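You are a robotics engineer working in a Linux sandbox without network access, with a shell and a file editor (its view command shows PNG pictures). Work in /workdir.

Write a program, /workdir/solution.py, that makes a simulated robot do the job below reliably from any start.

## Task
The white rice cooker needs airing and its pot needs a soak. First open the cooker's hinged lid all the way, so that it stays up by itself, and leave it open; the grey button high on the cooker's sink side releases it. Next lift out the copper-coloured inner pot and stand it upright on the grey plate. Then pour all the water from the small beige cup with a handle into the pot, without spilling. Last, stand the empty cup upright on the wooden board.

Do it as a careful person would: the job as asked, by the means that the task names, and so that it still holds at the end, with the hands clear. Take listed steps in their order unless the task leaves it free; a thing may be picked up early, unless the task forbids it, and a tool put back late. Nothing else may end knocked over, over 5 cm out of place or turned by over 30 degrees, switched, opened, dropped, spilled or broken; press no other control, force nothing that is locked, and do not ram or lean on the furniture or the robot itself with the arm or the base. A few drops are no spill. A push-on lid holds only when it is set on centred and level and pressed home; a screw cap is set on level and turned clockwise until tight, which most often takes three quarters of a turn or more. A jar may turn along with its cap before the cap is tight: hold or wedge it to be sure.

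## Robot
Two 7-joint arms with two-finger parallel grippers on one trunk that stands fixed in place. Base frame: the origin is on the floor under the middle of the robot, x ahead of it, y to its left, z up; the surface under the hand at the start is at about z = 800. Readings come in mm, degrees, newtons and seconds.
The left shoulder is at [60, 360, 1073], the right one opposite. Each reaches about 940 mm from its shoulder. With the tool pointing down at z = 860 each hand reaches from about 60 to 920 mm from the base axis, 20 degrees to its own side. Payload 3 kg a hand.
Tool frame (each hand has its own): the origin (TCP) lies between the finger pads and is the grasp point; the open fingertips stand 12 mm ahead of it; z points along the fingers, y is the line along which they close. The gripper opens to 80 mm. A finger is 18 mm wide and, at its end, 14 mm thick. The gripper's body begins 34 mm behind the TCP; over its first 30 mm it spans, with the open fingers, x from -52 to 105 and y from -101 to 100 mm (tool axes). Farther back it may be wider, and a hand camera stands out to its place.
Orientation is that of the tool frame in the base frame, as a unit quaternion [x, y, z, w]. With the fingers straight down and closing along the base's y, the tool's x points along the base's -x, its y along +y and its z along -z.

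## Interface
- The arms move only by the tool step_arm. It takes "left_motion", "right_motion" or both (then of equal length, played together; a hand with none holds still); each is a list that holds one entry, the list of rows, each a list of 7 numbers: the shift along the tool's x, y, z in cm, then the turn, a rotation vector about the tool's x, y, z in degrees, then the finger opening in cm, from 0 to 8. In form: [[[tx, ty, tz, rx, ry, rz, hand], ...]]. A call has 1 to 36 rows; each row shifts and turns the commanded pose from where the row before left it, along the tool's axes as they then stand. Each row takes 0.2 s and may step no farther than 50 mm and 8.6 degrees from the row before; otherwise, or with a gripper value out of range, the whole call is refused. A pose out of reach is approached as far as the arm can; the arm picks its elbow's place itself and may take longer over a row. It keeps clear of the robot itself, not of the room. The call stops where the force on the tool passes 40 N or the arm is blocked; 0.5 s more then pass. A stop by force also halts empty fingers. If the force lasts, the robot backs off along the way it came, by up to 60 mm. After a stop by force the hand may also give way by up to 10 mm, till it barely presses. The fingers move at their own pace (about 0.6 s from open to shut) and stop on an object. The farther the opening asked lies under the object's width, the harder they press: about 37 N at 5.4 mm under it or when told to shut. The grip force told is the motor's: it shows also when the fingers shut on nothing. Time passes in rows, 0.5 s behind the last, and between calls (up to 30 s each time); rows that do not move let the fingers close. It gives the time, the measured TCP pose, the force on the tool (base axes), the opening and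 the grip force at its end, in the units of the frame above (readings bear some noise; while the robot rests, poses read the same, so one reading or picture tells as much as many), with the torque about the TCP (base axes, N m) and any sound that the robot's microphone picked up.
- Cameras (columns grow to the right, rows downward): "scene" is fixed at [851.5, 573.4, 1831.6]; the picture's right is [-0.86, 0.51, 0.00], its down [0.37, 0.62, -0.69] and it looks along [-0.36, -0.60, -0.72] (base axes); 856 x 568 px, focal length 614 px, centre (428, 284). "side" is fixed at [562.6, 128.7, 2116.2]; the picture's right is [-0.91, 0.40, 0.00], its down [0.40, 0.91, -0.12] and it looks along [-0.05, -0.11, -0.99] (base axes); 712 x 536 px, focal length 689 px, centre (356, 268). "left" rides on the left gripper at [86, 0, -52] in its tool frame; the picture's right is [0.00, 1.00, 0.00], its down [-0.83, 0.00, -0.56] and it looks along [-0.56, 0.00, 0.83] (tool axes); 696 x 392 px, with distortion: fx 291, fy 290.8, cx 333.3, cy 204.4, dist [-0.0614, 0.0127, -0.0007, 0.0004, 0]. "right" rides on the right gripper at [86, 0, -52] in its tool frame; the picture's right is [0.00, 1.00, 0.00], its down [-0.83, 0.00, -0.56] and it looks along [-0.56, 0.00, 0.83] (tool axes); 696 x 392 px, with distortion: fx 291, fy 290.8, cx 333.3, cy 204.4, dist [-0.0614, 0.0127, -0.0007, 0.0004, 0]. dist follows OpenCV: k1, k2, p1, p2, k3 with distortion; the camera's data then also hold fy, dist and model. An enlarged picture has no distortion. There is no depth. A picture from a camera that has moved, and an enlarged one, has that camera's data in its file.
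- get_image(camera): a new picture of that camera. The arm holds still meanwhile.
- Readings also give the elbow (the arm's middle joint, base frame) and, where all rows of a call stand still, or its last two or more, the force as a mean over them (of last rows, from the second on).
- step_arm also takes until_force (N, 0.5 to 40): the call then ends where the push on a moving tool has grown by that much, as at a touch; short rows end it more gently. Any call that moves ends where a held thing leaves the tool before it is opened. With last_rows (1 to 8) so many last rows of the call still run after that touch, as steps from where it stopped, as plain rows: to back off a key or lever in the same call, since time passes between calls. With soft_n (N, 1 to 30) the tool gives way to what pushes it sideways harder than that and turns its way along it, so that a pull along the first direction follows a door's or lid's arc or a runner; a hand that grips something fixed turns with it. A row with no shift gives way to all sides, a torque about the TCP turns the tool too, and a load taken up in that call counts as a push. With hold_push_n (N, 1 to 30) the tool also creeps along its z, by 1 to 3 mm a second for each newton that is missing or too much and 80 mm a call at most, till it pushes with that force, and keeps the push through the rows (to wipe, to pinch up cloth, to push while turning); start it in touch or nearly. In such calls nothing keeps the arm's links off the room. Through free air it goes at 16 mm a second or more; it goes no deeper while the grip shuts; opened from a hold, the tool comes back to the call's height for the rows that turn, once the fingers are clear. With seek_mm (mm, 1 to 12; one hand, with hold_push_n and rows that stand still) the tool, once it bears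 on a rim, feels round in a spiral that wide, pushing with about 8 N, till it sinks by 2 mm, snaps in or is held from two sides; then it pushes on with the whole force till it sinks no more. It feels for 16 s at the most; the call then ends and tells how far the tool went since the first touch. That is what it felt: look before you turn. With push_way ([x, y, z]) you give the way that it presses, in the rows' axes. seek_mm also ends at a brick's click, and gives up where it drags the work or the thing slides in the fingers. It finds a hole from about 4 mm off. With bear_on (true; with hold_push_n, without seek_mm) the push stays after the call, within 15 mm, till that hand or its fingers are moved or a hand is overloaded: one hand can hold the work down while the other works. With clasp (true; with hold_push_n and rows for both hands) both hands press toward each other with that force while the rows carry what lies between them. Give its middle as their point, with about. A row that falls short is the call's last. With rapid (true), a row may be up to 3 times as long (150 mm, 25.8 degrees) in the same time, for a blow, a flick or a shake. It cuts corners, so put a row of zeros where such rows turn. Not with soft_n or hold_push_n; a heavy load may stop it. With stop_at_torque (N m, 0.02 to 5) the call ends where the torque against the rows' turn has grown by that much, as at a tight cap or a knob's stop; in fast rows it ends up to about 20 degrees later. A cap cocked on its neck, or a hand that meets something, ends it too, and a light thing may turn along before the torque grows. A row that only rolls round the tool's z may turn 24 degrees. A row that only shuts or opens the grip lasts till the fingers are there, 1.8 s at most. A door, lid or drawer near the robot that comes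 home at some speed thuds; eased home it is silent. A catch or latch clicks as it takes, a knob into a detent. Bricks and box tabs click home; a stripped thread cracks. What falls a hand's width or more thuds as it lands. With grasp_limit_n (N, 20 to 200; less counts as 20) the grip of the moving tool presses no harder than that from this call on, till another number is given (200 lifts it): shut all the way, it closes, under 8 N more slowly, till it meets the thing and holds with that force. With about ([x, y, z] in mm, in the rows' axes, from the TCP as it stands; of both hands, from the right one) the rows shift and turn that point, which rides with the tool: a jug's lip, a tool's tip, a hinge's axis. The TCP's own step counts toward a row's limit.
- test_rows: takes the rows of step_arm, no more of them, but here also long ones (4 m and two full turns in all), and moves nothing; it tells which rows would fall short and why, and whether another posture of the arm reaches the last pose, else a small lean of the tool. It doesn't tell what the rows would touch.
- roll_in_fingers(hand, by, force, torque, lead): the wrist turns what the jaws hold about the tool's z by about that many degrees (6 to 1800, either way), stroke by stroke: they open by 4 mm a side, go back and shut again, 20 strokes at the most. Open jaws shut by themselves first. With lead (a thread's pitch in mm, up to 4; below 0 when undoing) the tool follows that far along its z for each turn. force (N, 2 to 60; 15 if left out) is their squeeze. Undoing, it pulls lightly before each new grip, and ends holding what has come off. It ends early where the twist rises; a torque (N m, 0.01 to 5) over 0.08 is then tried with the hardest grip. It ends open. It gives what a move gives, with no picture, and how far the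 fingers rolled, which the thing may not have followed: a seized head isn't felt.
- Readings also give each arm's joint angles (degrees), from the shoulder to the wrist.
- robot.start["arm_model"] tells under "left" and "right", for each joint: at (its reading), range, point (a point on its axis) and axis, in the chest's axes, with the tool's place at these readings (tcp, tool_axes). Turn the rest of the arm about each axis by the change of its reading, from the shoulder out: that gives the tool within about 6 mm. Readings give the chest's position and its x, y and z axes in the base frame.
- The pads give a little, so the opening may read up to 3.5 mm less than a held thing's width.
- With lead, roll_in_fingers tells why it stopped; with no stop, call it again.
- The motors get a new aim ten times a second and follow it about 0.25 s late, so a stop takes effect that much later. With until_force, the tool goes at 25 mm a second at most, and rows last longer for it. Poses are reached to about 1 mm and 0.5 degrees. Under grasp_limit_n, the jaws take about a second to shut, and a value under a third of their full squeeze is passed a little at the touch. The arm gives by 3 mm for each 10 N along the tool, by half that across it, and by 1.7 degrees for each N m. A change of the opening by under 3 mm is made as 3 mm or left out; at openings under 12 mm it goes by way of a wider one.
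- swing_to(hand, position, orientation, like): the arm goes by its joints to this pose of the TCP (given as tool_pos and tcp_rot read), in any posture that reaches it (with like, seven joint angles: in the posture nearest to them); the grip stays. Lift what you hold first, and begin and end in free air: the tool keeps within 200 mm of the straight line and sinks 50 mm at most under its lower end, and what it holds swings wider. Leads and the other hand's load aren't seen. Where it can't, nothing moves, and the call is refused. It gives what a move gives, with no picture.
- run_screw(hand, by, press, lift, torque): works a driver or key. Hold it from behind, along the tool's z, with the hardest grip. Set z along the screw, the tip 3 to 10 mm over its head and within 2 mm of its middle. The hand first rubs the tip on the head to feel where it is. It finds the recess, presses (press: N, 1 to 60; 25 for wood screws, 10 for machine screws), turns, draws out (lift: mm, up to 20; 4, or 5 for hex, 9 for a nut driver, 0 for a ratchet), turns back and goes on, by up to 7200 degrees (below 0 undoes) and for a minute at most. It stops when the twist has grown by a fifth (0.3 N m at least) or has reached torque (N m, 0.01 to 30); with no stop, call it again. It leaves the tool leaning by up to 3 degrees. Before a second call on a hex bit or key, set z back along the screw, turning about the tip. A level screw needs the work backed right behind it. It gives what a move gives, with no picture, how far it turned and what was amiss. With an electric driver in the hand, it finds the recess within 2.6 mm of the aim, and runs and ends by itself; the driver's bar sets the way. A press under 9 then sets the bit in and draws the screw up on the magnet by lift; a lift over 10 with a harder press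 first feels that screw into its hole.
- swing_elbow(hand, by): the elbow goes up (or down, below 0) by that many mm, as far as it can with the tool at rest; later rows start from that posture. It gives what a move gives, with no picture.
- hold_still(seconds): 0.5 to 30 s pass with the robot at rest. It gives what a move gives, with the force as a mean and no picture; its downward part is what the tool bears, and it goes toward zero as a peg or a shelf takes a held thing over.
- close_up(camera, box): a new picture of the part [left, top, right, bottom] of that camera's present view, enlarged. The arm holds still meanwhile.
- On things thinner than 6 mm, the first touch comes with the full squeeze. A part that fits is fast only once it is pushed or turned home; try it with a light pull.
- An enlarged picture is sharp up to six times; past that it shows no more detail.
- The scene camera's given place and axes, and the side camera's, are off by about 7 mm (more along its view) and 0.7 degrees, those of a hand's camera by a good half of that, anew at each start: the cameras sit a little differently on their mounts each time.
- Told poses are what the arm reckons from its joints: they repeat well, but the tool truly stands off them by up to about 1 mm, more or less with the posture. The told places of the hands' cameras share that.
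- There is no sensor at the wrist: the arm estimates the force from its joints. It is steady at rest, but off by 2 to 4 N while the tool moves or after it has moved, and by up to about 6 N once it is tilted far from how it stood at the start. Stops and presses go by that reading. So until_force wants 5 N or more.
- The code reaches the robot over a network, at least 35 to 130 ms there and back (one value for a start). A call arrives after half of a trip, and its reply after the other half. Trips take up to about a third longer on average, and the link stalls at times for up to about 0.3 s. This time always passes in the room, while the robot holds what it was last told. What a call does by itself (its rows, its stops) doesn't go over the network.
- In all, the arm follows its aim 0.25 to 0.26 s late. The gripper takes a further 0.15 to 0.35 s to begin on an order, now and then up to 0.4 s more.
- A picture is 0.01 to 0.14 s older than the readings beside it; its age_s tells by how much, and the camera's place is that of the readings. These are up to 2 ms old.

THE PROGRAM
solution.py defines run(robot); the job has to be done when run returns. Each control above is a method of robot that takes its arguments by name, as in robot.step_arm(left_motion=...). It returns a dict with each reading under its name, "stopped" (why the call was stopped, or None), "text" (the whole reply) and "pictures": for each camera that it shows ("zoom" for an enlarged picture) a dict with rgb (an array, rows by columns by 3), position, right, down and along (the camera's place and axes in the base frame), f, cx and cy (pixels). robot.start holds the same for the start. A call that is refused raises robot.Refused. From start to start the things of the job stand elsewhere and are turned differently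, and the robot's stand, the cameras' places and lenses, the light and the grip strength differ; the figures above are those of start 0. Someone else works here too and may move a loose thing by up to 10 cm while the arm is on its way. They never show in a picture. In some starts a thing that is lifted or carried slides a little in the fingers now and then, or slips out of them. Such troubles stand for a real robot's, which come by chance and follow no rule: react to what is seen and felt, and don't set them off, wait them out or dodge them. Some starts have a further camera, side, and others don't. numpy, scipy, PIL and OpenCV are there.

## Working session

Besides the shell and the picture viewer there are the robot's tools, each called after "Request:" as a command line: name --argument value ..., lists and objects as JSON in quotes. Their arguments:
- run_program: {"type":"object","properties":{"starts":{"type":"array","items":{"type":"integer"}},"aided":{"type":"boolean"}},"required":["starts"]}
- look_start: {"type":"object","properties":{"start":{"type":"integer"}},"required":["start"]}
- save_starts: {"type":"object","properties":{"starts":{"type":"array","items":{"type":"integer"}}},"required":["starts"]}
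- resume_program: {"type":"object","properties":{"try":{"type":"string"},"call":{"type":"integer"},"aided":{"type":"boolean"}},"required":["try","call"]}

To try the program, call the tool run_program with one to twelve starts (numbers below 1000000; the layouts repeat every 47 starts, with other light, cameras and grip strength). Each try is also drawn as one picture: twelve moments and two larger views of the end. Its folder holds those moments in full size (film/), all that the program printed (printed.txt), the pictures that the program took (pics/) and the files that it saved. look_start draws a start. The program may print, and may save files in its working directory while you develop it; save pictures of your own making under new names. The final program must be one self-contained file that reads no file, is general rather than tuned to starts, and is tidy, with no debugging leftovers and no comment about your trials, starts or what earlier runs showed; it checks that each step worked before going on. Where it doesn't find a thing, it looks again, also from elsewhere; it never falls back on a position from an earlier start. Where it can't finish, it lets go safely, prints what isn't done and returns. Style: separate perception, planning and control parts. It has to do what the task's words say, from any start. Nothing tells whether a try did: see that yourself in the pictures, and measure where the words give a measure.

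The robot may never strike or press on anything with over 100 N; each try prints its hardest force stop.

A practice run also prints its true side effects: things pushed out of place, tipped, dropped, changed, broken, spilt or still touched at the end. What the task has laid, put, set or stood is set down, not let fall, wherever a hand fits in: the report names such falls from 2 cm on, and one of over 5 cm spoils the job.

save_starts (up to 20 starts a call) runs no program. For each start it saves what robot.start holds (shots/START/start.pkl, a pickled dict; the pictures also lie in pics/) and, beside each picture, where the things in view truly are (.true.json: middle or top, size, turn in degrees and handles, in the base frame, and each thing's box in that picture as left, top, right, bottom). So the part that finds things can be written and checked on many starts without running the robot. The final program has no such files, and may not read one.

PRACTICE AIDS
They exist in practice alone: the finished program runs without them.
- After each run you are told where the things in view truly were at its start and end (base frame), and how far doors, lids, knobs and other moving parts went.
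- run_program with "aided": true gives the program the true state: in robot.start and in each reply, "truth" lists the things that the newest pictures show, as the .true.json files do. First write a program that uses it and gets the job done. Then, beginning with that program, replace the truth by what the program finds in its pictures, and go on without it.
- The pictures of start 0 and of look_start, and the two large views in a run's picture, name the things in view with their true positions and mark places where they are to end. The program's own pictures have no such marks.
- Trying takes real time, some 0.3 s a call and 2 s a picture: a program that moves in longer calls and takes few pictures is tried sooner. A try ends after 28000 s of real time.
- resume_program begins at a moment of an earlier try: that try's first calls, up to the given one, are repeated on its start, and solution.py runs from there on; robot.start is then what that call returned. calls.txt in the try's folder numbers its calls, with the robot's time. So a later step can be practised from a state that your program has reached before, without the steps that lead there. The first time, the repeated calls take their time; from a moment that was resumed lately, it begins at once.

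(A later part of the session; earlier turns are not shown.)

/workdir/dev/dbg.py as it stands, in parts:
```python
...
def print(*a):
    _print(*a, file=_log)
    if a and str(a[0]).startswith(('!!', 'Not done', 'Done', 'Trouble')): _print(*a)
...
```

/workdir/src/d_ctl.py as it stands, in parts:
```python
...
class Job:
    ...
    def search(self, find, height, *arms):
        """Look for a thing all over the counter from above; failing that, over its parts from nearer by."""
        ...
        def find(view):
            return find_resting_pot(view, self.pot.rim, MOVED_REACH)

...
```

```bash
cd /workdir && grep -n -i -B6 -A6 "40 N\|force on\|passed" runs/027_start57/log.txt | cut -c1-260 | head -50; grep -n "MISSED" -B3 -A8 runs/027_start56/log.txt | cut -c1-260
```

```text
20-   27.9 l  2 p[ 719.1  403.6 1049.8] w30.0 F[0 1 0] q[-11  30 -12  93  72  92  54]  
21-   29.4 r  2 p[ 579.6    7.4 1100.9] w26.2 F[-1  2  0] q[  41    4   -8  116 -151    6 -117]  
22-   30.2 r  1 p[ 580.4    8.3 1100.8] w26.2 F[-1  2  0] q[  41    4   -9  116 -149    6 -118]  
23-   37.6 l 33 p[ 699.   174.1 1104.8] w30.0 F[ 4  0 -1] q[  14   20    2   86   -1   74 -115]  
24-SEE 7 find_seated_pot -> ([764.2, 118.8, 986.0] [0.0, 0.0, 1.0]) | true [767.0, 112.0, 926.0] yaw -91.0 tilt 0 now None (0.2s) [0.72, 1.0, 0.06]
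25-   39.8 l  7 p[ 694.4  182.3 1006.3] w30.0 F[ 2 -2  2] q[  13   23    3   97   -1   60 -116]  
26:   42.9 l 13 p[694.7 182.2 993.9] w30.0 F[ 2 -2  0] q[  13   23    3   98   -1   59 -116] stopped in row 12 (left hand): the force on the tool changed by as much as  
27-   44.2 l  2 p[696.2 180.9 994.1] w11.5 F[ 7 -5  0] q[  13   23    3   98   -1   59 -116]  
28-          held [762.0, 114.0, 926.0] yaw -92.0 tilt 0 now None in tool [-5.2 93.4 68.5]
29-   47.0 l 11 p[ 695.6  180.4 1045.9] w11.5 F[ 7 -5 -6] q[  13   21    3   94   -1   65 -115]  
30-          held [761.0, 115.0, 976.0] yaw -92.0 tilt 2 now None in tool [-4.9 92.1 70.2]
31-SEE 8 find_held_pot -> ([763.3, 113.3, 1034.7] [0.024, -0.029, 0.999]) | true [761.0, 115.0, 976.0] yaw -92.0 tilt 2 now None (0.2s) [0.62, 1.0]
32-   49.0 r  6 p[ 640.4   46.5 1039.2] w26.2 F[-1  1  1] q[  38   20   -5  103 -155    8 -111]  
--
57-          held [360.0, 176.0, 956.0] yaw 103.0 tilt 1 now None in tool [-8.  86.7 46.1]
58-   95.7 r  8 p[ 428.  -102.5 1074.5] w80.0 F[ 0  0 -1] q[ 17   1  -4 126  50  95 -26]  
59-SEE 12 find_held_pot -> ([363.7, 180.8, 1010.8] [0.014, 0.047, 0.999]) | true [360.0, 176.0, 956.0] yaw 103.0 tilt 1 now None (0.4s) [0.46, 1.0]
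60-SEE 13 find_plate -> [358.5, 180.5, 820.0] | true [355.0, 180.0, 810.0] yaw -90.0 tilt 0 now None (0.2s) [0.64, 0.65, 1.0]
61-   99.7 l 14 p[431.7 131.9 932.6] w2.9 F[ 2 -1 -4] q[ 19  -5  12 146   4  41  90]  
62-          held [356.0, 178.0, 892.0] yaw 103.0 tilt 2 now None in tool [-7.6 86.  45.2]
63:  103.3 l 24 p[432.3 130.5 914.2] w2.9 F[2 0 0] q[ 19  -2  12 146   4  39  90] stopped in row 15 (left hand): the force on the tool changed by as much as  
64-          held [356.0, 177.0, 874.0] yaw 102.0 tilt 2 now None in tool [-7.8 86.5 45.3]
65-  104.6 l  2 p[431.2 131.1 913.4] w29.9 F[3 0 1] q[ 19  -2  12 147   4  38  91]  
66-  108.0 l 14 p[431.  130.8 983.2] w29.9 F[ 2 -2 -2] q[ 19 -11  12 144   5  50  90]  
67-  111.4 l 13 p[ 451.8  260.5 1309.1] w29.9 F[ 3 -2 -1] q[ 17  -1  -7  83   8 132  14]  
68-== check_pot
69-  112.3 r  1 p[ 424.8  -98.2 1074.1] w80.0 F[-1  1 -1] q[ 17   1  -3 126  51  95 -26]  
--
104-          held [474.1, -62.7, 941.0] yaw 58.0 tilt 5 now None in tool [  6.  -10.6  44.2]
105-  167.4 r 22 p[ 583.5 -344.4  908.5] w66.5 F[-2  2  0] q[ 28  11 -16 140  80  -1 -72]  
106-          held [589.5, -343.4, 867.0] yaw -40.0 tilt 5 now None in tool [  6.3 -10.3  44.2]
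107-SEE 20 find_board -> ([588.0, -342.0, 812.0] 99) | true [580.0, -339.0, 809.0] yaw -82.0 tilt 1 now None (0.1s) [0.78, 0.04, 0.01]
108-  169.1 r  5 p[ 587.1 -343.4  892.8] w66.5 F[ 2  1 20] q[ 26  14 -14 136  93  -1 -84]  
109-          held [592.5, -343.4, 851.0] yaw -40.0 tilt 4 now None in tool [  7.1 -10.8  44.2]
110:  170.4 r 22 p[ 588.2 -343.7  892. ] w66.5 F[-1  2  0] q[ 26  15 -14 136  94  -1 -86] stopped in row 4 (right hand): the force on the tool passed its limit at 40 
111-          held [591.5, -344.4, 850.0] yaw -40.0 tilt 2 now None in tool [  9.2 -11.4  43.3]
112-  171.7 r  2 p[ 587.9 -343.5  892. ] w79.4 F[0 0 1] q[ 26  15 -14 136  96  -1 -87]  
113-  175.1 r 14 p[ 588.  -343.   961.3] w79.4 F[1 1 0] q[ 45   1 -39 149  23   0 -22]  
114-== check_cup
115-  179.3 r 17 p[ 552.6 -307.7 1046.3] w79.4 F[ 1  1 -1] q[ 44 -13 -28 140 -55  52 -68]  
116-SEE 21 find_cup_on_something -> ([592.3, -340.6, 880.0] 318.0) | true [591.5, -344.4, 849.0] yaw -40.0 tilt 1 now None (0.1s) [0.94, 1.0, 0.59, 0.17, 0.97, 0.97]
90-          held [303.0, 320.8, 996.0] yaw -177.0 tilt 0 now None in tool [20.9  9.3 13.4]
91-== find_pot_under_cup
92-SEE 19 find_resting_pot -> None | true [322.0, 321.0, 871.0] yaw 132.0 tilt 1 now None (0.2s) [0.19, 1.0]
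93:!! MISSED 19 find_resting_pot
94-  150.7 l  8 p[ 480.2  519.7 1113.6] w29.7 F[ 1  0 -2] q[-12  30 -15  80  10 143 -43]  
95-SEE 20 find_resting_pot -> ([323.4, 318.0, 929.8] [0.0, 0.0, 1.0]) | true [322.0, 321.0, 871.0] yaw 132.0 tilt 1 now None (0.2s) [0.58, 1.0]
96-  153.4 l  8 p[ 452.8  259.4 1306.2] w29.7 F[ 1  1 -3] q[ 13  -1  -2  83   7 131  14]  
97-  155.2 r  6 p[301.1 316.7 990.2] w67.9 F[ 1  0 -1] q[ 76  25  -6 105 -29  28  55]  
98-          held [302.0, 317.8, 968.0] yaw -177.0 tilt 0 now None in tool [20.3  9.3 13.9]
99-  162.8 r 35 p[ 341.   316.6 1034.9] w67.5 F[-3 -3 -1] q[32 64 37 56 49 95 32]  
100-          held [309.1, 319.1, 1057.0] yaw -8.0 tilt 110 now None in tool [21.4  9.9 14.8]
101-  165.4 r 10 p[ 340.9  316.7 1034.7] w67.5 F[-3 -3 -1] q[32 64 37 56 49 95 32]  
```

```bash
cd /workdir && awk '/== take_cup/{f=1} f' runs/027_start57/log.txt | cut -c1-230 | head -40; ls runs/027_start102/ runs/027_start102/film runs/027_start102/pics; sed -n 60,80p runs/027_start102/calls.txt | cut -c1-200
```

```text
== take_cup
== search
  115.2 r  8 p[ 451.9 -259.4 1308.4] w80.0 F[-1  0 -2] q[ 14  -1  -4  83   8 132  14]  
SEE 16 find_board -> ([586.0, -344.0, 812.0] 99) | true [580.0, -339.0, 809.0] yaw -82.0 tilt 1 now None (0.3s) [0.97, 0.03, 0.03]
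  117.6 r  7 p[ 440.7 -288.7 1039. ] w80.0 F[-1  1 -1] q[ 13  -7  -4 129   4  87   8]  
SEE 17 find_cup_on_something -> ([411.5, -287.0, 868.0] 136.0) | true [409.8, -286.4, 834.0] yaw 136.0 tilt 0 now None (0.2s) [0.93, 1.0, 0.45, 0.29, 0.69, 0.69]
  123.4 r 24 p[ 414.4 -287.3  941.6] w80.0 F[ 0  0 -1] q[  18   -3  -11  141    8   71 -169]  
SEE 18 find_cup -> ([409.5, -286.0, 868.0] 136.0) | true [409.8, -286.4, 834.0] yaw 136.0 tilt 0 now None (0.1s) [0.7, 0.99, 0.7, 0.99, 0.5]
  124.7 r  3 p[ 411.4 -287.   896.7] w80.0 F[0 0 0] q[  18    2  -10  143    9   64 -170]  
  127.0 r  9 p[ 410.3 -285.9  856.7] w80.0 F[0 0 0] q[  18    8  -10  143   11   59 -172]  
  128.9 r  2 p[ 411.2 -286.2  856.7] w68.3 F[ 0  0 -2] q[  18    8  -10  144   11   58 -172]  
          held [409.8, -285.4, 834.0] yaw 136.0 tilt 0 now None in tool [-0.4 -9.3 26.5]
  131.1 r  6 p[ 411.2 -286.2  886.5] w66.8 F[ 0  0 -3] q[  18    3  -10  143   10   63 -171]  
          held [409.0, -286.0, 843.0] yaw 127.0 tilt 1 now None in tool [ 10.6 -10.4  44.1]
== pour
  135.9 r 19 p[388.7 -70.8 992. ] w66.8 F[ 0  0 -4] q[  30    2    5  126   14   79 -157]  
          held [386.5, -70.6, 948.0] yaw 140.0 tilt 1 now None in tool [ 11.1 -10.9  44.5]
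  140.3 r 19 p[ 381.8  191.9 1018.1] w66.8 F[ 0  0 -2] q[  46   36   12   74   11   95 -144]  
          held [379.5, 191.4, 975.0] yaw 154.0 tilt 1 now None in tool [ 10.5 -10.7  43.8]
== find_pot_under_cup
SEE 19 find_resting_pot -> ([353.9, 179.9, 929.6] [0.0, 0.0, 1.0]) | true [356.0, 180.0, 870.0] yaw 102.0 tilt 0 now None (0.2s) [0.45, 1.0]
  142.8 r  9 p[374.3 186.9 975.8] w66.8 F[ 0  1 -1] q[  48   36   10   80   11   90 -146]  
          held [371.6, 185.7, 932.0] yaw 155.0 tilt 1 now None in tool [ 10.2 -10.6  44.7]
  150.4 r 35 p[337.5 173.8 997.1] w66.4 F[0 3 0] q[  84   12   -9  132 -112   60  -33]  
          held [377.0, 185.0, 1000.0] yaw 90.0 tilt 111 now None in tool [ 11.  -11.4  44.8]
  152.9 r 10 p[337.4 173.9 996.9] w66.4 F[0 3 0] q[  83   12   -9  132 -112   60  -33]  
          held [377.0, 185.0, 1000.0] yaw 90.0 tilt 111 now None in tool [ 11.3 -11.3  44.8]
  157.3 r 19 p[374.3 187.5 977. ] w66.2 F[ 0  0 -1] q[  49   36    8   80   12   90 -147]  
          held [369.6, 185.7, 934.0] yaw 155.0 tilt 3 now None in tool [  7.8 -10.6  45. ]
== stand_cup
== carry_cup
  162.4 r 22 p[475.6 -68.7 982.4] w66.5 F[-1  0  0] q[  32   -2   -3  137   43   45 -106]  
          held [474.1, -62.7, 941.0] yaw 58.0 tilt 5 now None in tool [  6.  -10.6  44.2]
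  167.4 r 22 p[ 583.5 -344.4  908.5] w66.5 F[-2  2  0] q[ 28  11 -16 140  80  -1 -72]  
          held [589.5, -343.4, 867.0] yaw -40.0 tilt 5 now None in tool [  6.3 -10.3  44.2]
SEE 20 find_board -> ([588.0, -342.0, 812.0] 99) | true [580.0, -339.0, 809.0] yaw -82.0 tilt 1 now None (0.1s) [0.78, 0.04, 0.01]
  169.1 r  5 p[ 587.1 -343.4  892.8] w66.5 F[ 2  1 20] q[ 26  14 -14 136  93  -1 -84]  
          held [592.5, -343.4, 851.0] yaw -40.0 tilt 4 now None in tool [  7.1 -10.8  44.2]
  170.4 r 22 p[ 588.2 -343.7  892. ] w66.5 F[-1  2  0] q[ 26  15 -14 136  94  -1 -86] stopped in row 4 (right hand): the force on the tool passed its limit at 40 
          held [591.5, -344.4, 850.0] yaw -40.0 tilt 2 now None in tool [  9.2 -11.4  43.3]
runs/027_start102/:
calls.txt
film
film.png
log.txt
pics
printed.txt
see_01_calibrate.pkl
see_02_find_cooker.pkl
see_03_calibrate.pkl
see_04_find_front.pkl
see_05_find_front.pkl
see_06_find_lid_angle.pkl
see_07_find_seated_pot.pkl
see_08_find_held_pot.pkl
see_09_find_held_pot.pkl
see_10_find_plate.pkl
see_11_find_cup.pkl
see_12_find_held_pot.pkl
see_13_find_plate.pkl
see_14_find_resting_pot.pkl
see_15_find_plate.pkl
see_16_find_board.pkl
see_17_find_cup_on_something.pkl
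see_18_find_cup.pkl
see_19_find_cup_on_something.pkl
see_20_find_cup.pkl
see_21_find_resting_pot.pkl
see_22_find_board.pkl
see_23_find_cup_on_something.pkl
see_24_find_board.pkl
see_25_holds_water.pkl
see_26_find_resting_pot.pkl
solution.py

runs/027_start102/film:
00_0s.png
01_14s.png
02_37s.png
03_49s.png
04_72s.png
05_86s.png
06_104s.png
07_119s.png
08_143s.png
09_161s.png
10_193s.png
11_205s.png

runs/027_start102/pics:
000_left.json
000_left.png
000_right.json
000_right.png
000_scene.json
000_scene.png
000_side.json
000_side.png
005_left.json
005_left.png
007_left.json
007_left.png
017_right.json
017_right.png
025_left.json
025_left.png
031_right.json
031_right.png
043_right.json
043_right.png
054_right.json
054_right.png
056_right.json
056_right.png
064_right.json
064_right.png
073_right.json
073_right.png
077_right.json
077_right.png
080_right.json
080_right.png
084_right.json
084_right.png
096_right.json
096_right.png
099_right.json
099_right.png
108_right.json
108_right.png
118_right.json
118_right.png
126_right.json
126_right.png
130_left.json
130_left.png
60 119.0 s get_image
61 119.5 s test_rows
62 121.9 s step_arm
63 121.9 s get_image
64 122.3 s test_rows
65 127.7 s step_arm
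66 127.7 s get_image
67 129.0 s step_arm
68 131.3 s step_arm
69 133.2 s step_arm
70 135.5 s step_arm
71 136.0 s test_rows
72 138.1 s step_arm
73 139.8 s step_arm
74 140.1 s test_rows
75 143.4 s step_arm
76 143.5 s get_image
77 143.7 s test_rows
78 147.1 s step_arm
79 147.2 s get_image
80 148.4 s step_arm
```

View /workdir/runs/027_start102/film.png

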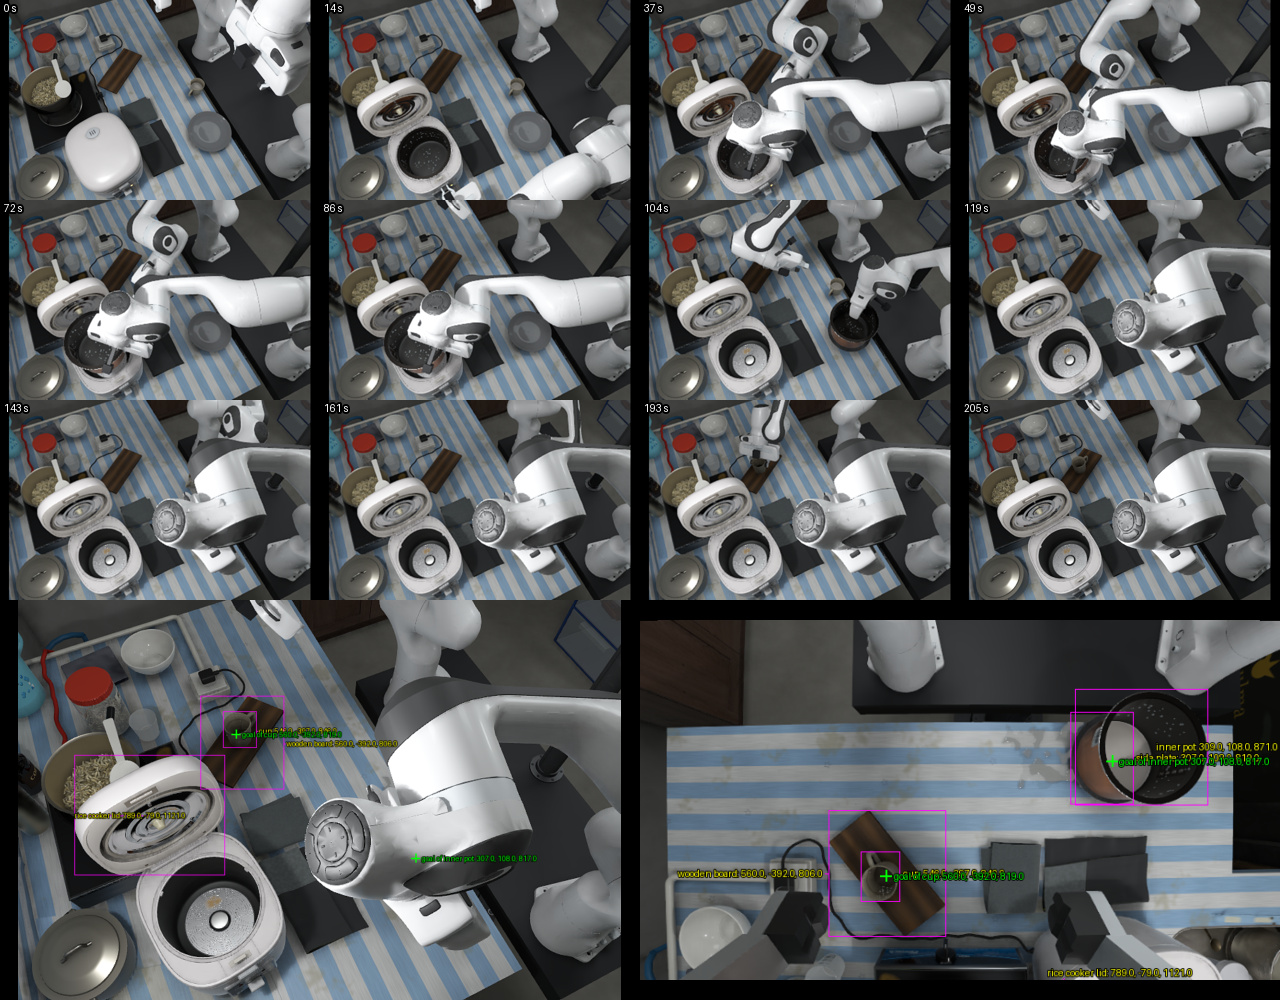

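```bash
cd /workdir && python3 - <<'E'
import glob,re
for d in sorted(glob.glob('runs/02[3-7]*')):
    try: L=open(d+'/log.txt').read().split('\n')
    except: continue
    for i,l in enumerate(L):
        m=re.match(r'\s+([\d.]+) r  2 p.*w(6\d\.\d)',l)
        if m and 'w79' in L[i-1]+'' or (m and 'w80' in L[i-1]):
            t0=float(L[i-1].split()[0]); t1=float(m.group(1))
            nxt=[x for x in L[i+1:i+5]]
            m2=[re.match(r'\s+([\d.]+) r .*w([\d.]+)',x) for x in nxt]; m2=[x for x in m2 if x][0]
            held=[x[x.find('held')+5:] for x in nxt if 'held' in x]
            print(d[5:], '%.1f %.1f'%(t1-t0,float(m2.group(1))-t1), m.group(2), m2.group(2), ' | '.join(re.sub(r'tilt.*None','',h) for h in held[:2]))
E
```

```text
023_start13 1.8 1.8 68.0 68.0 [324.7, 96.4, 834.0] yaw 65.0  | [323.7, 96.4, 864.0] yaw 65.0 
023_start15 1.9 1.7 66.8 66.8 [429.2, -295.6, 834.0] yaw 10.0  | [430.2, -295.6, 864.0] yaw 10.0 
023_start16 1.8 1.8 68.4 68.2 [283.4, -40.4, 834.0] yaw 13.0  | [283.4, -40.4, 864.0] yaw 13.0 
023_start18 2.1 1.8 68.1 68.1 [404.0, -121.0, 834.0] yaw -4.0  | [405.0, -120.0, 865.0] yaw -4.0 
023_start19 1.9 1.8 67.3 67.3 [366.1, -247.2, 834.0] yaw 71.0  | [367.1, -247.2, 864.0] yaw 71.0 
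024_start14 1.9 1.9 68.2 68.2 [314.5, -198.1, 834.0] yaw -15.0  in tool [23.2  5.9 13.3] | [314.5, -198.1, 863.0] yaw -15.0  in tool [23.2  5.9 13.4]
024_start17 1.9 1.7 67.1 67.1 [318.1, -384.2, 834.0] yaw 71.0  in tool [ 17.9 -11.   16.5] | [317.1, -384.2, 863.0] yaw 71.0  in tool [ 18.  -11.2  16.5]
024_start7 1.9 1.7 68.3 68.3 [394.0, -146.0, 834.0] yaw -176.0  in tool [ 0.4  8.4 25.5] | [393.0, -146.0, 865.0] yaw -176.0  in tool [ 0.1  8.7 25.6]
024_start8 1.9 1.9 68.1 68.1 [257.2, -110.9, 834.0] yaw 23.0  in tool [22.  -6.4 13.5] | [257.2, -111.9, 864.0] yaw 23.0  in tool [22.  -5.9 13.4]
025_start47 1.9 1.8 66.6 66.6 [346.5, -5.0, 834.0] yaw 60.0  in tool [22.8 -3.3 12.6] | [346.5, -5.0, 864.0] yaw 60.0  in tool [23.2 -3.6 12.8]
025_start48 2.0 1.8 68.5 68.5 [347.1, -32.2, 834.0] yaw -7.0  in tool [20.4 -8.9 14.4] | [347.1, -31.2, 864.0] yaw -7.0  in tool [19.8 -8.9 14.6]
025_start49 1.9 1.7 67.9 67.9 [302.2, -177.8, 834.0] yaw 128.0  in tool [-1.2 -8.7 26.5] | [301.2, -176.8, 864.0] yaw 128.0  in tool [-1.8 -9.3 26.6]
025_start50 1.9 1.7 68.4 68.4 [354.8, 81.1, 834.0] yaw 157.0  in tool [-0.7  8.7 25.6] | [354.8, 81.1, 864.0] yaw 157.0  in tool [-0.8  9.2 25.5]
025_start51 1.8 1.8 68.2 68.2 [340.2, -297.6, 834.0] yaw 123.0  in tool [-0.6 -9.3 26.8] | [340.2, -298.6, 864.0] yaw 123.0  in tool [-1.  -8.8 26.6]
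025_start52 2.0 1.7 67.9 67.9 [255.6, -147.2, 834.0] yaw -27.0  in tool [21.7  9.  13.6] | [254.6, -147.2, 864.0] yaw -27.0  in tool [20.7  9.  13.7]
025_start55 1.8 1.7 68.2 68.2 [257.3, -113.1, 834.0] yaw 24.0  in tool [21.4 -6.5 13.3] | [257.3, -113.1, 865.0] yaw 24.0  in tool [21.4 -6.4 12.7]
025_start64 1.8 1.8 66.8 66.8 [317.1, -382.2, 834.0] yaw 71.0  in tool [ 19.2 -11.7  14.3] | [316.1, -383.2, 863.0] yaw 71.0  in tool [ 18.6 -11.1  15. ]
027_start102 1.9 2.3 68.0 67.0 [257.3, -114.1, 834.0] yaw 24.0  in tool [21.9 -5.8 13. ] | [252.6, -113.1, 839.0] yaw 16.0  in tool [31.4 -4.5 36.5]
027_start102 1.4 1.7 68.8 68.8 [245.4, -155.6, 834.0] yaw 14.0  in tool [22.4  6.9 13.5] | [245.4, -155.6, 864.0] yaw 14.0  in tool [22.1  7.1 13.4]
027_start53 1.9 1.7 68.1 68.1 [370.6, -219.6, 834.0] yaw 166.0  in tool [ 2.7 -8.8 25. ] | [370.6, -219.6, 864.0] yaw 166.0  in tool [ 3.  -8.6 24.8]
027_start54 1.9 1.9 68.2 68.2 [394.0, -146.0, 834.0] yaw -176.0  in tool [-1.6  9.  26.6] | [394.0, -146.0, 864.0] yaw -176.0  in tool [-1.7  8.6 26.4]
027_start55 1.9 1.7 68.6 68.6 [257.3, -113.1, 834.0] yaw 24.0  in tool [22.  -7.2 14.6] | [257.3, -114.1, 864.0] yaw 24.0  in tool [22.2 -6.8 14. ]
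027_start56 2.1 1.8 67.9 67.9 [354.2, -73.7, 834.0] yaw -9.0  in tool [21.5  9.  13.9] | [353.2, -73.7, 864.0] yaw -9.0  in tool [20.7  9.1 13.7]
027_start57 1.9 2.2 68.3 66.8 [409.8, -285.4, 834.0] yaw 136.0  in tool [-0.4 -9.3 26.5] | [409.0, -286.0, 843.0] yaw 127.0  in tool [ 10.6 -10.4  44.1]
```

```bash
cd /workdir && grep -l "left the tool" runs/*/log.txt runs/*/printed.txt 2>/dev/null; for f in $(grep -l "left the tool" runs/*/log.txt); do echo "#### $f"; grep -B7 -A3 "left the tool" $f | cut -c1-200 | grep -v "^==" | head -40; done | head -120
```

```text
runs/022_start7/log.txt
runs/024_start17/log.txt
runs/025_start47/log.txt
runs/027_start102/log.txt
runs/008_start1/printed.txt
#### runs/022_start7/log.txt
  156.1 r 19 p[319.  350.3 983. ] w67.4 F[1 1 0] q[ 56  36  23  87 -51  51  83]  
          held [321.1, 351.3, 961.0] yaw 58.0 tilt 1 now None
  157.4 r  4 p[ 320.8  354.8 1022.8] w67.4 F[2 2 0] q[ 55  35  25  84 -48  55  79]  
          held [323.3, 355.1, 1001.0] yaw 59.0 tilt 1 now None
SEE 18 find_board -> ([469.0, -357.3, 812.0] 130.8) | true [467.0, -357.0, 809.0] yaw -49.0 tilt 1 now None (0.0s)
  163.2 r 25 p[ 395.2   -1.6 1021.9] w35.4 F[ 1  1 -2] q[ 28 -14  18 148  48  27 -73] stopped in row 25 (right hand): the held thing left the tool; the commanded ['heard: thud']
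!! TROUBLE in stand_cup the cup slipped out of the right hand
#### runs/024_start17/log.txt
   57.5 r 13 p[ 575.4  -39.9 1101.3] w25.5 F[-2  1  4] q[125  46 -94 129 133  23  -2]  
   58.3 l  1 p[ 696.3  126.3 1105.8] w29.4 F[-1  1 -1] q[  12   23   11   82   -4   75 -110]  
SEE 9 find_seated_pot -> ([762.6, 60.5, 986.0] [0.0, 0.0, 1.0]) | true [764.0, 61.0, 926.0] yaw -93.0 tilt 0 now None (0.1s) [0.04]
   60.5 l  7 p[ 694.6  124.2 1005.9] w29.4 F[-1  0  1] q[  11   26   11   93   -5   62 -109]  
   63.5 l 13 p[694.2 124.9 994.2] w29.4 F[-1  0  1] q[  11   27   11   94   -5   60 -109] stopped in row 13 (left hand): the force on the tool changed by as much as  
   64.9 l  2 p[694.3 124.8 994.4] w11.7 F[ 0 -1  0] q[  11   27   11   94   -5   60 -109]  
          held [763.0, 62.0, 926.0] yaw -92.0 tilt 0 now None in tool [ 0.6 92.9 68.6]
   67.1 l 12 p[ 694.   124.7 1039. ] w0.0 F[-1 -1 -1] q[  11   24   11   90   -5   66 -110] stopped in row 9 (left hand): the held thing left the tool; the commanded p 
   68.4 l  2 p[ 694.   124.9 1038.9] w29.9 F[-2  0 -3] q[  11   24   11   90   -5   66 -110]  
Trouble: the pot slipped out of the left hand.
--
   72.3 l  1 p[ 693.9  125.2 1105.2] w29.9 F[-1 -1  2] q[  11   23   12   83   -5   75 -110]  
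SEE 10 find_seated_pot -> ([762.4, 62.0, 986.0] [0.0, 0.0, 1.0]) | true [764.0, 62.0, 926.0] yaw -89.0 tilt 0 now None (0.1s) [0.06]
   74.4 l  7 p[ 692.5  126.  1006.1] w29.9 F[-2  0 -1] q[  10   26   12   93   -6   62 -109]  
   77.0 l 13 p[693.8 126.9 994. ] w29.9 F[-2  0  0] q[  10   27   12   94   -6   60 -109] stopped in row 10 (left hand): the force on the tool changed by as much as  
   78.3 l  2 p[694.9 127.9 994.2] w11.7 F[ 1  1 -3] q[  10   26   11   94   -6   60 -108]  
          held [762.0, 63.0, 926.0] yaw -91.0 tilt 0 now None in tool [-3.2 93.1 68.4]
   80.4 l 11 p[ 693.4  126.8 1039.8] w0.0 F[-2  0 -1] q[  10   24   12   90   -5   66 -110] stopped in row 9 (left hand): the held thing left the tool; the commanded p 
   81.7 l  2 p[ 693.5  126.8 1039.6] w29.9 F[-2  0 -1] q[  10   24   12   90   -5   66 -110]  
Trouble: the pot slipped out of the left hand.
--
SEE 12 find_held_pot -> ([761.3, 59.5, 1033.7] [-0.009, -0.08, 0.997]) | true [761.0, 65.0, 974.0] yaw -91.0 tilt 5 now None (0.2s) [0]
   97.0 r  7 p[ 637.4   -6.1 1030.5] w25.5 F[-3  0  2] q[106  56 -79 117 142  27  -3]  
   99.1 r  8 p[ 670.7   11.4 1029. ] w25.5 F[-2  1  2] q[ 99  58 -75 109 140  26   0]  
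  100.4 r  2 p[ 671.    12.4 1030. ] w8.6 F[-2  1  3] q[ 99  58 -75 109 141  26   0]  
          held [761.0, 65.0, 974.0] yaw -91.0 tilt 5 now None in tool [  4.2  -7.3 118. ]
  102.2 l  2 p[ 693.1  127.2 1046. ] w29.9 F[-1 -1 -1] q[   9   24   13   90   -5   67 -109]  
  104.6 l  9 p[ 697.7  123.2 1007.2] w29.9 F[ 0 -2  0] q[  10   27   13   91   -6   62 -109]  
  106.3 l  2 p[ 698.6  122.8 1003.4] w3.4 F[ 1 -2 -1] q[  10   27   12   91   -7   62 -108] stopped in row 2 (right hand): the held thing left the tool; the commanded  
          held [762.0, 64.0, 949.0] yaw -92.0 tilt 4 now None in tool [-0.9 86.6 54.2]
  107.6 r  2 p[ 670.9   12.  1029.8] w26.0 F[-1  1  2] q[ 99  57 -75 109 140  25   1]  
  110.0 r  9 p[ 572.1  -37.7 1100. ] w26.0 F[-1  0  1] q[126  44 -94 129 133  22  -3]  
#### runs/025_start47/log.txt
   31.5 r  1 p[ 627.3  -38.6 1101. ] w25.7 F[-3 -2 -2] q[ 143  -16 -115  115 -143    9 -140]  
   38.8 l 33 p[ 747.5  126.9 1106.6] w30.0 F[ 0 -2 -1] q[  21   34   -3   64    2   82 -115]  
SEE 7 find_seated_pot -> ([816.2, 61.3, 986.0] [0.0, 0.0, 1.0]) | true [817.0, 61.0, 926.0] yaw -91.0 tilt 0 now None (0.3s) [0.85, 0.89, 0.04]
   41.0 l  7 p[ 747.5  125.6 1005. ] w30.0 F[ 1 -1  0] q[  22   36   -5   76    3   68 -116]  
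   44.2 l 13 p[747.7 125.8 993.9] w30.0 F[ 0 -2  0] q[  22   36   -4   77    3   67 -116] stopped in row 13 (left hand): the force on the tool changed by as much as  
   45.6 l  2 p[748.1 126.  994. ] w11.4 F[ 0 -1  0] q[  22   36   -4   77    3   66 -116]  
          held [814.0, 60.0, 926.0] yaw -93.0 tilt 0 now None in tool [-2.9 93.1 68.2]
   47.9 l 11 p[ 747.3  125.8 1044.4] w0.0 F[ 0 -1 -2] q[  22   34   -4   73    2   73 -116] stopped in row 9 (left hand): the held thing left the tool; the commanded p 
   49.3 l  2 p[ 747.3  125.8 1044.2] w30.0 F[ 0 -1 -2] q[  22   34   -4   73    2   73 -116]  
Trouble: the pot slipped out of the left hand.
#### runs/027_start102/log.txt
  129.0 r  3 p[ 259.6 -113.3  897.1] w79.6 F[-1  1 -1] q[ 104  -18  -65  157    4   54 -140]  
  131.3 r  9 p[ 258.2 -114.   856.1] w79.6 F[-1  1 -1] q[ 121   -4  -80  156   20   49 -154]  
  133.2 r  2 p[ 258.6 -113.7  856.3] w68.0 F[-1  1  0] q[ 122   -4  -80  156   21   50 -155]  
          held [257.3, -114.1, 834.0] yaw 24.0 tilt 0 now None in tool [21.9 -5.8 13. ]
  135.5 r  6 p[ 258.1 -113.4  886.3] w67.0 F[-2  2 -4] q[ 108  -16  -68  157    7   52 -142]  
          held [252.6, -113.1, 839.0] yaw 16.0 tilt 0 now None in tool [31.4 -4.5 36.5]
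  138.1 r 24 p[ 258.5 -114.5  953.4] w0.0 F[-2  1 -3] q[  88  -32  -52  160    2   56 -118] stopped in row 8 (right hand): the held thing left the tool; the commanded  
  139.8 r  2 p[ 258.7 -114.3  953.6] w79.6 F[-2  1 -3] q[  88  -32  -52  160    2   56 -118]  
Trouble: the cup slipped out of the right hand.
```

```bash
cd /workdir && ls runs/027_start57/pics | grep png | tail -8; ls runs/027_start53/pics | grep png | tail -8; cat dev/dv.py; cat dev/mont.py
```

```text
074_right.png
078_right.png
081_right.png
085_right.png
095_right.png
105_right.png
113_right.png
117_left.png
070_right.png
073_right.png
077_right.png
081_right.png
091_right.png
102_right.png
110_right.png
114_left.png
import sys,pickle,time,json,glob,os
exec(open('/workdir/src/a_head.py').read()+open('/workdir/src/b_see.py').read())
sys.path.insert(0,'/workdir/dev'); import mont,cam
np.set_printoptions(precision=2,suppress=True,linewidth=200)
def mklens(pic,w=80):
    return calibrate(View(pic),w)
def shot(s):
    d=pickle.load(open(f'/workdir/shots/{s}/start.pkl','rb')); th={}
    for f in glob.glob(f'/workdir/shots/{s}/pics/*.true.json'):
        for t in json.load(open(f))['things']: th[t['name']]=t
    return d,th
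def draw(pic,v,*outs,k=2):
    im=cv2.resize(np.ascontiguousarray(pic['rgb'][:,:,::-1]),None,fx=k,fy=k,interpolation=cv2.INTER_CUBIC)
    for o,col in zip(outs,[(0,0,255),(0,255,0),(255,0,255),(255,255,0),(0,255,255)]*5):
        for u in v.project(o.points if hasattr(o,'points') else o):
            if np.isfinite(u).all() and np.abs(u).max()<3000: cv2.circle(im,tuple(np.round((u*k+(k-1)/2)*16).astype(int)),22,col,-1,cv2.LINE_AA,4)
    return im

NT=dict(Lens=Lens,Cooker=Cooker,Pot=Pot,Cup=Cup,Board=Board)
def unp(x): return NT[x[0]](*x[1]) if isinstance(x,tuple) and len(x)==2 and isinstance(x[0],str) else x
def loadsee(f):
    d=pickle.load(open(f,'rb')); d['args']=[unp(a) for a in d['args']]; d['result']=unp(d['result']); d['f']=f.replace('runs/','').replace('.pkl','').replace('/see','').replace('start','s')
    d['view']=View(d['picture'],d['lens'] and Lens(*d['lens']))
    if 'blank' in d: c=d['view'].colour; c[np.unpackbits(d['blank'])[:c[...,0].size].reshape(c.shape[:2])>0]=np.nan
    return d
def sees(name,pat='runs/0*'):
    for f in sorted(glob.glob(f'{pat}/see_*_{name}.pkl')): yield loadsee(f)
def tcup(d):
    t=d['truth']['cup']; c=np.array(t['centre']); return at_height(c-15*heading(t['yaw']),c[2]+34)
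def crop(d,p,r,size=200,label=True):
    u=d['view'].project(p); im=np.ascontiguousarray(d['picture']['rgb'][:,:,::-1])
    c=cv2.resize(cv2.getRectSubPix(im,(2*r,2*r),tuple(map(float,np.nan_to_num(u)))),(size,size),interpolation=cv2.INTER_CUBIC)
    if label: cv2.putText(c,d['f'][:11],(2,12),0,0.45,(0,0,255),1)
    return c
import sys, cv2, numpy as np
def mont(files,out,cols=3,w=640):
    ims=[cv2.imread(f) if isinstance(f,str) else f for f in files]
    ims=[cv2.resize(i,(w,int(i.shape[0]*w/i.shape[1])),interpolation=cv2.INTER_AREA) for i in ims if i is not None]
    h=max(i.shape[0] for i in ims)
    rows=(len(ims)+cols-1)//cols
    M=np.zeros((rows*h,cols*w,3),np.uint8)
    for k,i in enumerate(ims):
        M[(k//cols)*h:(k//cols)*h+i.shape[0],(k%cols)*w:(k%cols+1)*w]=i
    cv2.imwrite(out,M)
if __name__=='__main__':
    mont(sys.argv[4:],sys.argv[1],int(sys.argv[2]),int(sys.argv[3]))
```

```bash
cd /workdir && python3 dev/mont.py out/m.png 2 696 runs/027_start57/pics/095_right.png runs/027_start57/pics/105_right.png runs/027_start53/pics/091_right.png runs/027_start53/pics/102_right.png runs/027_start55/pics/09*_right.png runs/027_start55/pics/11[0-2]_right.png
```

```text
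[ WARN:0@0.057] global loadsave.cpp:275 findDecoder imread_('runs/027_start55/pics/11[0-2]_right.png'): can't open/read file: check file path/integrity
```

View /workdir/out/m.png

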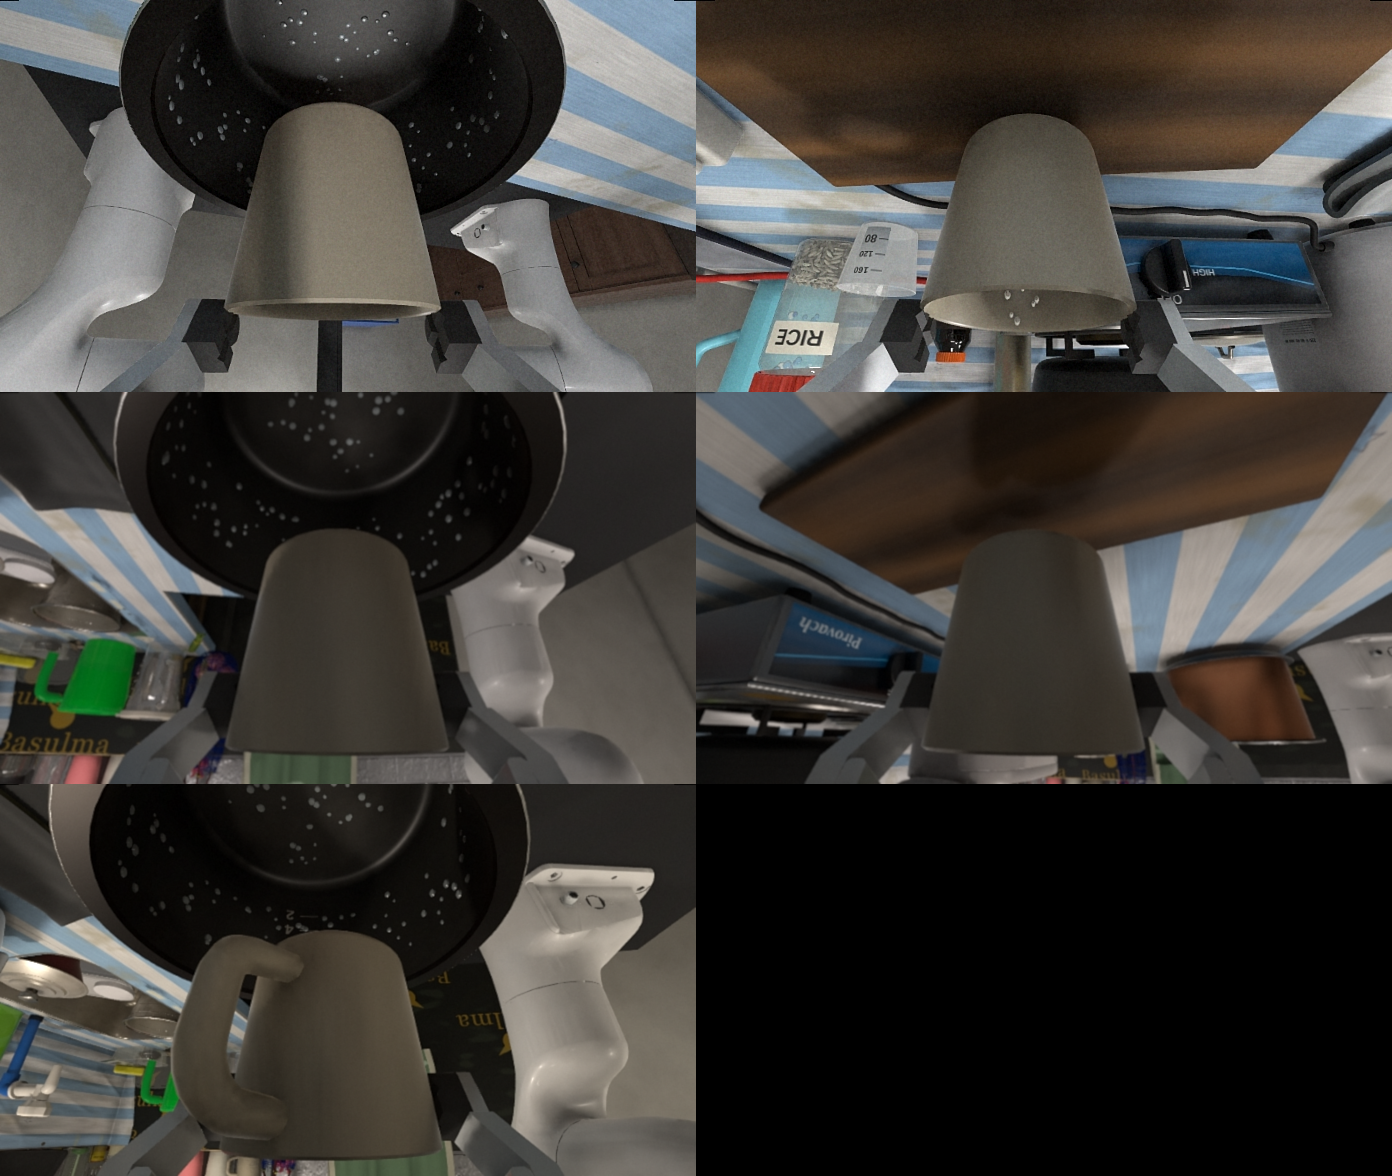

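```bash
cd /workdir && python3 - <<'E'
import glob,re,numpy as np
for d in sorted(glob.glob('runs/02[4-9]*')):
    try: L=open(d+'/log.txt').read().split('\n')
    except: continue
    prev=None; out=[]
    for i,l in enumerate(L):
        m=re.search(r'in tool \[(.*)\]',l)
        if m:
            v=np.array(m.group(1).split(),float); call=L[i-1].split(); side=call[1]; w=float(re.search(r' w([\d.]+)',L[i-1]).group(1)); n=int(call[2])
            if prev and prev[0]==side and n>2 and np.linalg.norm(v-prev[1])>2.8: out.append('%s t%s w%.1f>%.1f d%s'%(side,call[0],prev[2],w,np.round(v-prev[1]).astype(int)))
            prev=(side,v,w)
    print(d[5:],' ; '.join(out))
E
```

```text
024_start14 l t48.5 w11.5>11.2 d[ 1 -4  7]
024_start17 l t40.6 w11.7>11.4 d[ 0 -5  6] ; l t45.8 w11.4>11.4 d[ 0  4 -6] ; l t94.7 w12.2>12.0 d[ 3 -2  3]
024_start7 l t45.9 w11.5>11.5 d[ 0 -4  8]
024_start8 l t46.8 w11.5>11.5 d[ 1 -5  8]
025_start47 l t62.6 w11.4>11.4 d[ 2 -3  4] ; l t81.0 w3.8>3.5 d[ 0 -2  4]
025_start48 l t50.4 w11.5>11.5 d[ 0 -5  6]
025_start49 l t46.6 w11.5>11.2 d[ 1 -4  7]
025_start50 l t44.6 w11.6>11.6 d[ 0 -3  6]
025_start51 l t46.3 w11.4>11.4 d[-1 -4  8]
025_start52 l t47.7 w11.4>11.2 d[ 1 -5  8]
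025_start55 l t47.1 w11.3>11.3 d[ 1 -5  7]
025_start64 l t48.6 w11.6>11.6 d[ 1 -2  3]
027_start102 l t46.4 w11.5>11.5 d[ 1 -4  7] ; r t135.5 w68.0>67.0 d[10  1 24]
027_start53 l t49.0 w11.6>11.3 d[ 1 -5  8]
027_start54 l t47.0 w11.5>11.4 d[ 0 -4  6]
027_start55 l t45.8 w11.3>11.3 d[ 1 -5  8]
027_start56 l t47.2 w11.5>11.2 d[ 0 -5  7]
027_start57 r t131.1 w68.3>66.8 d[11 -1 18] ; r t157.3 w66.4>66.2 d[-4  1  0]
```

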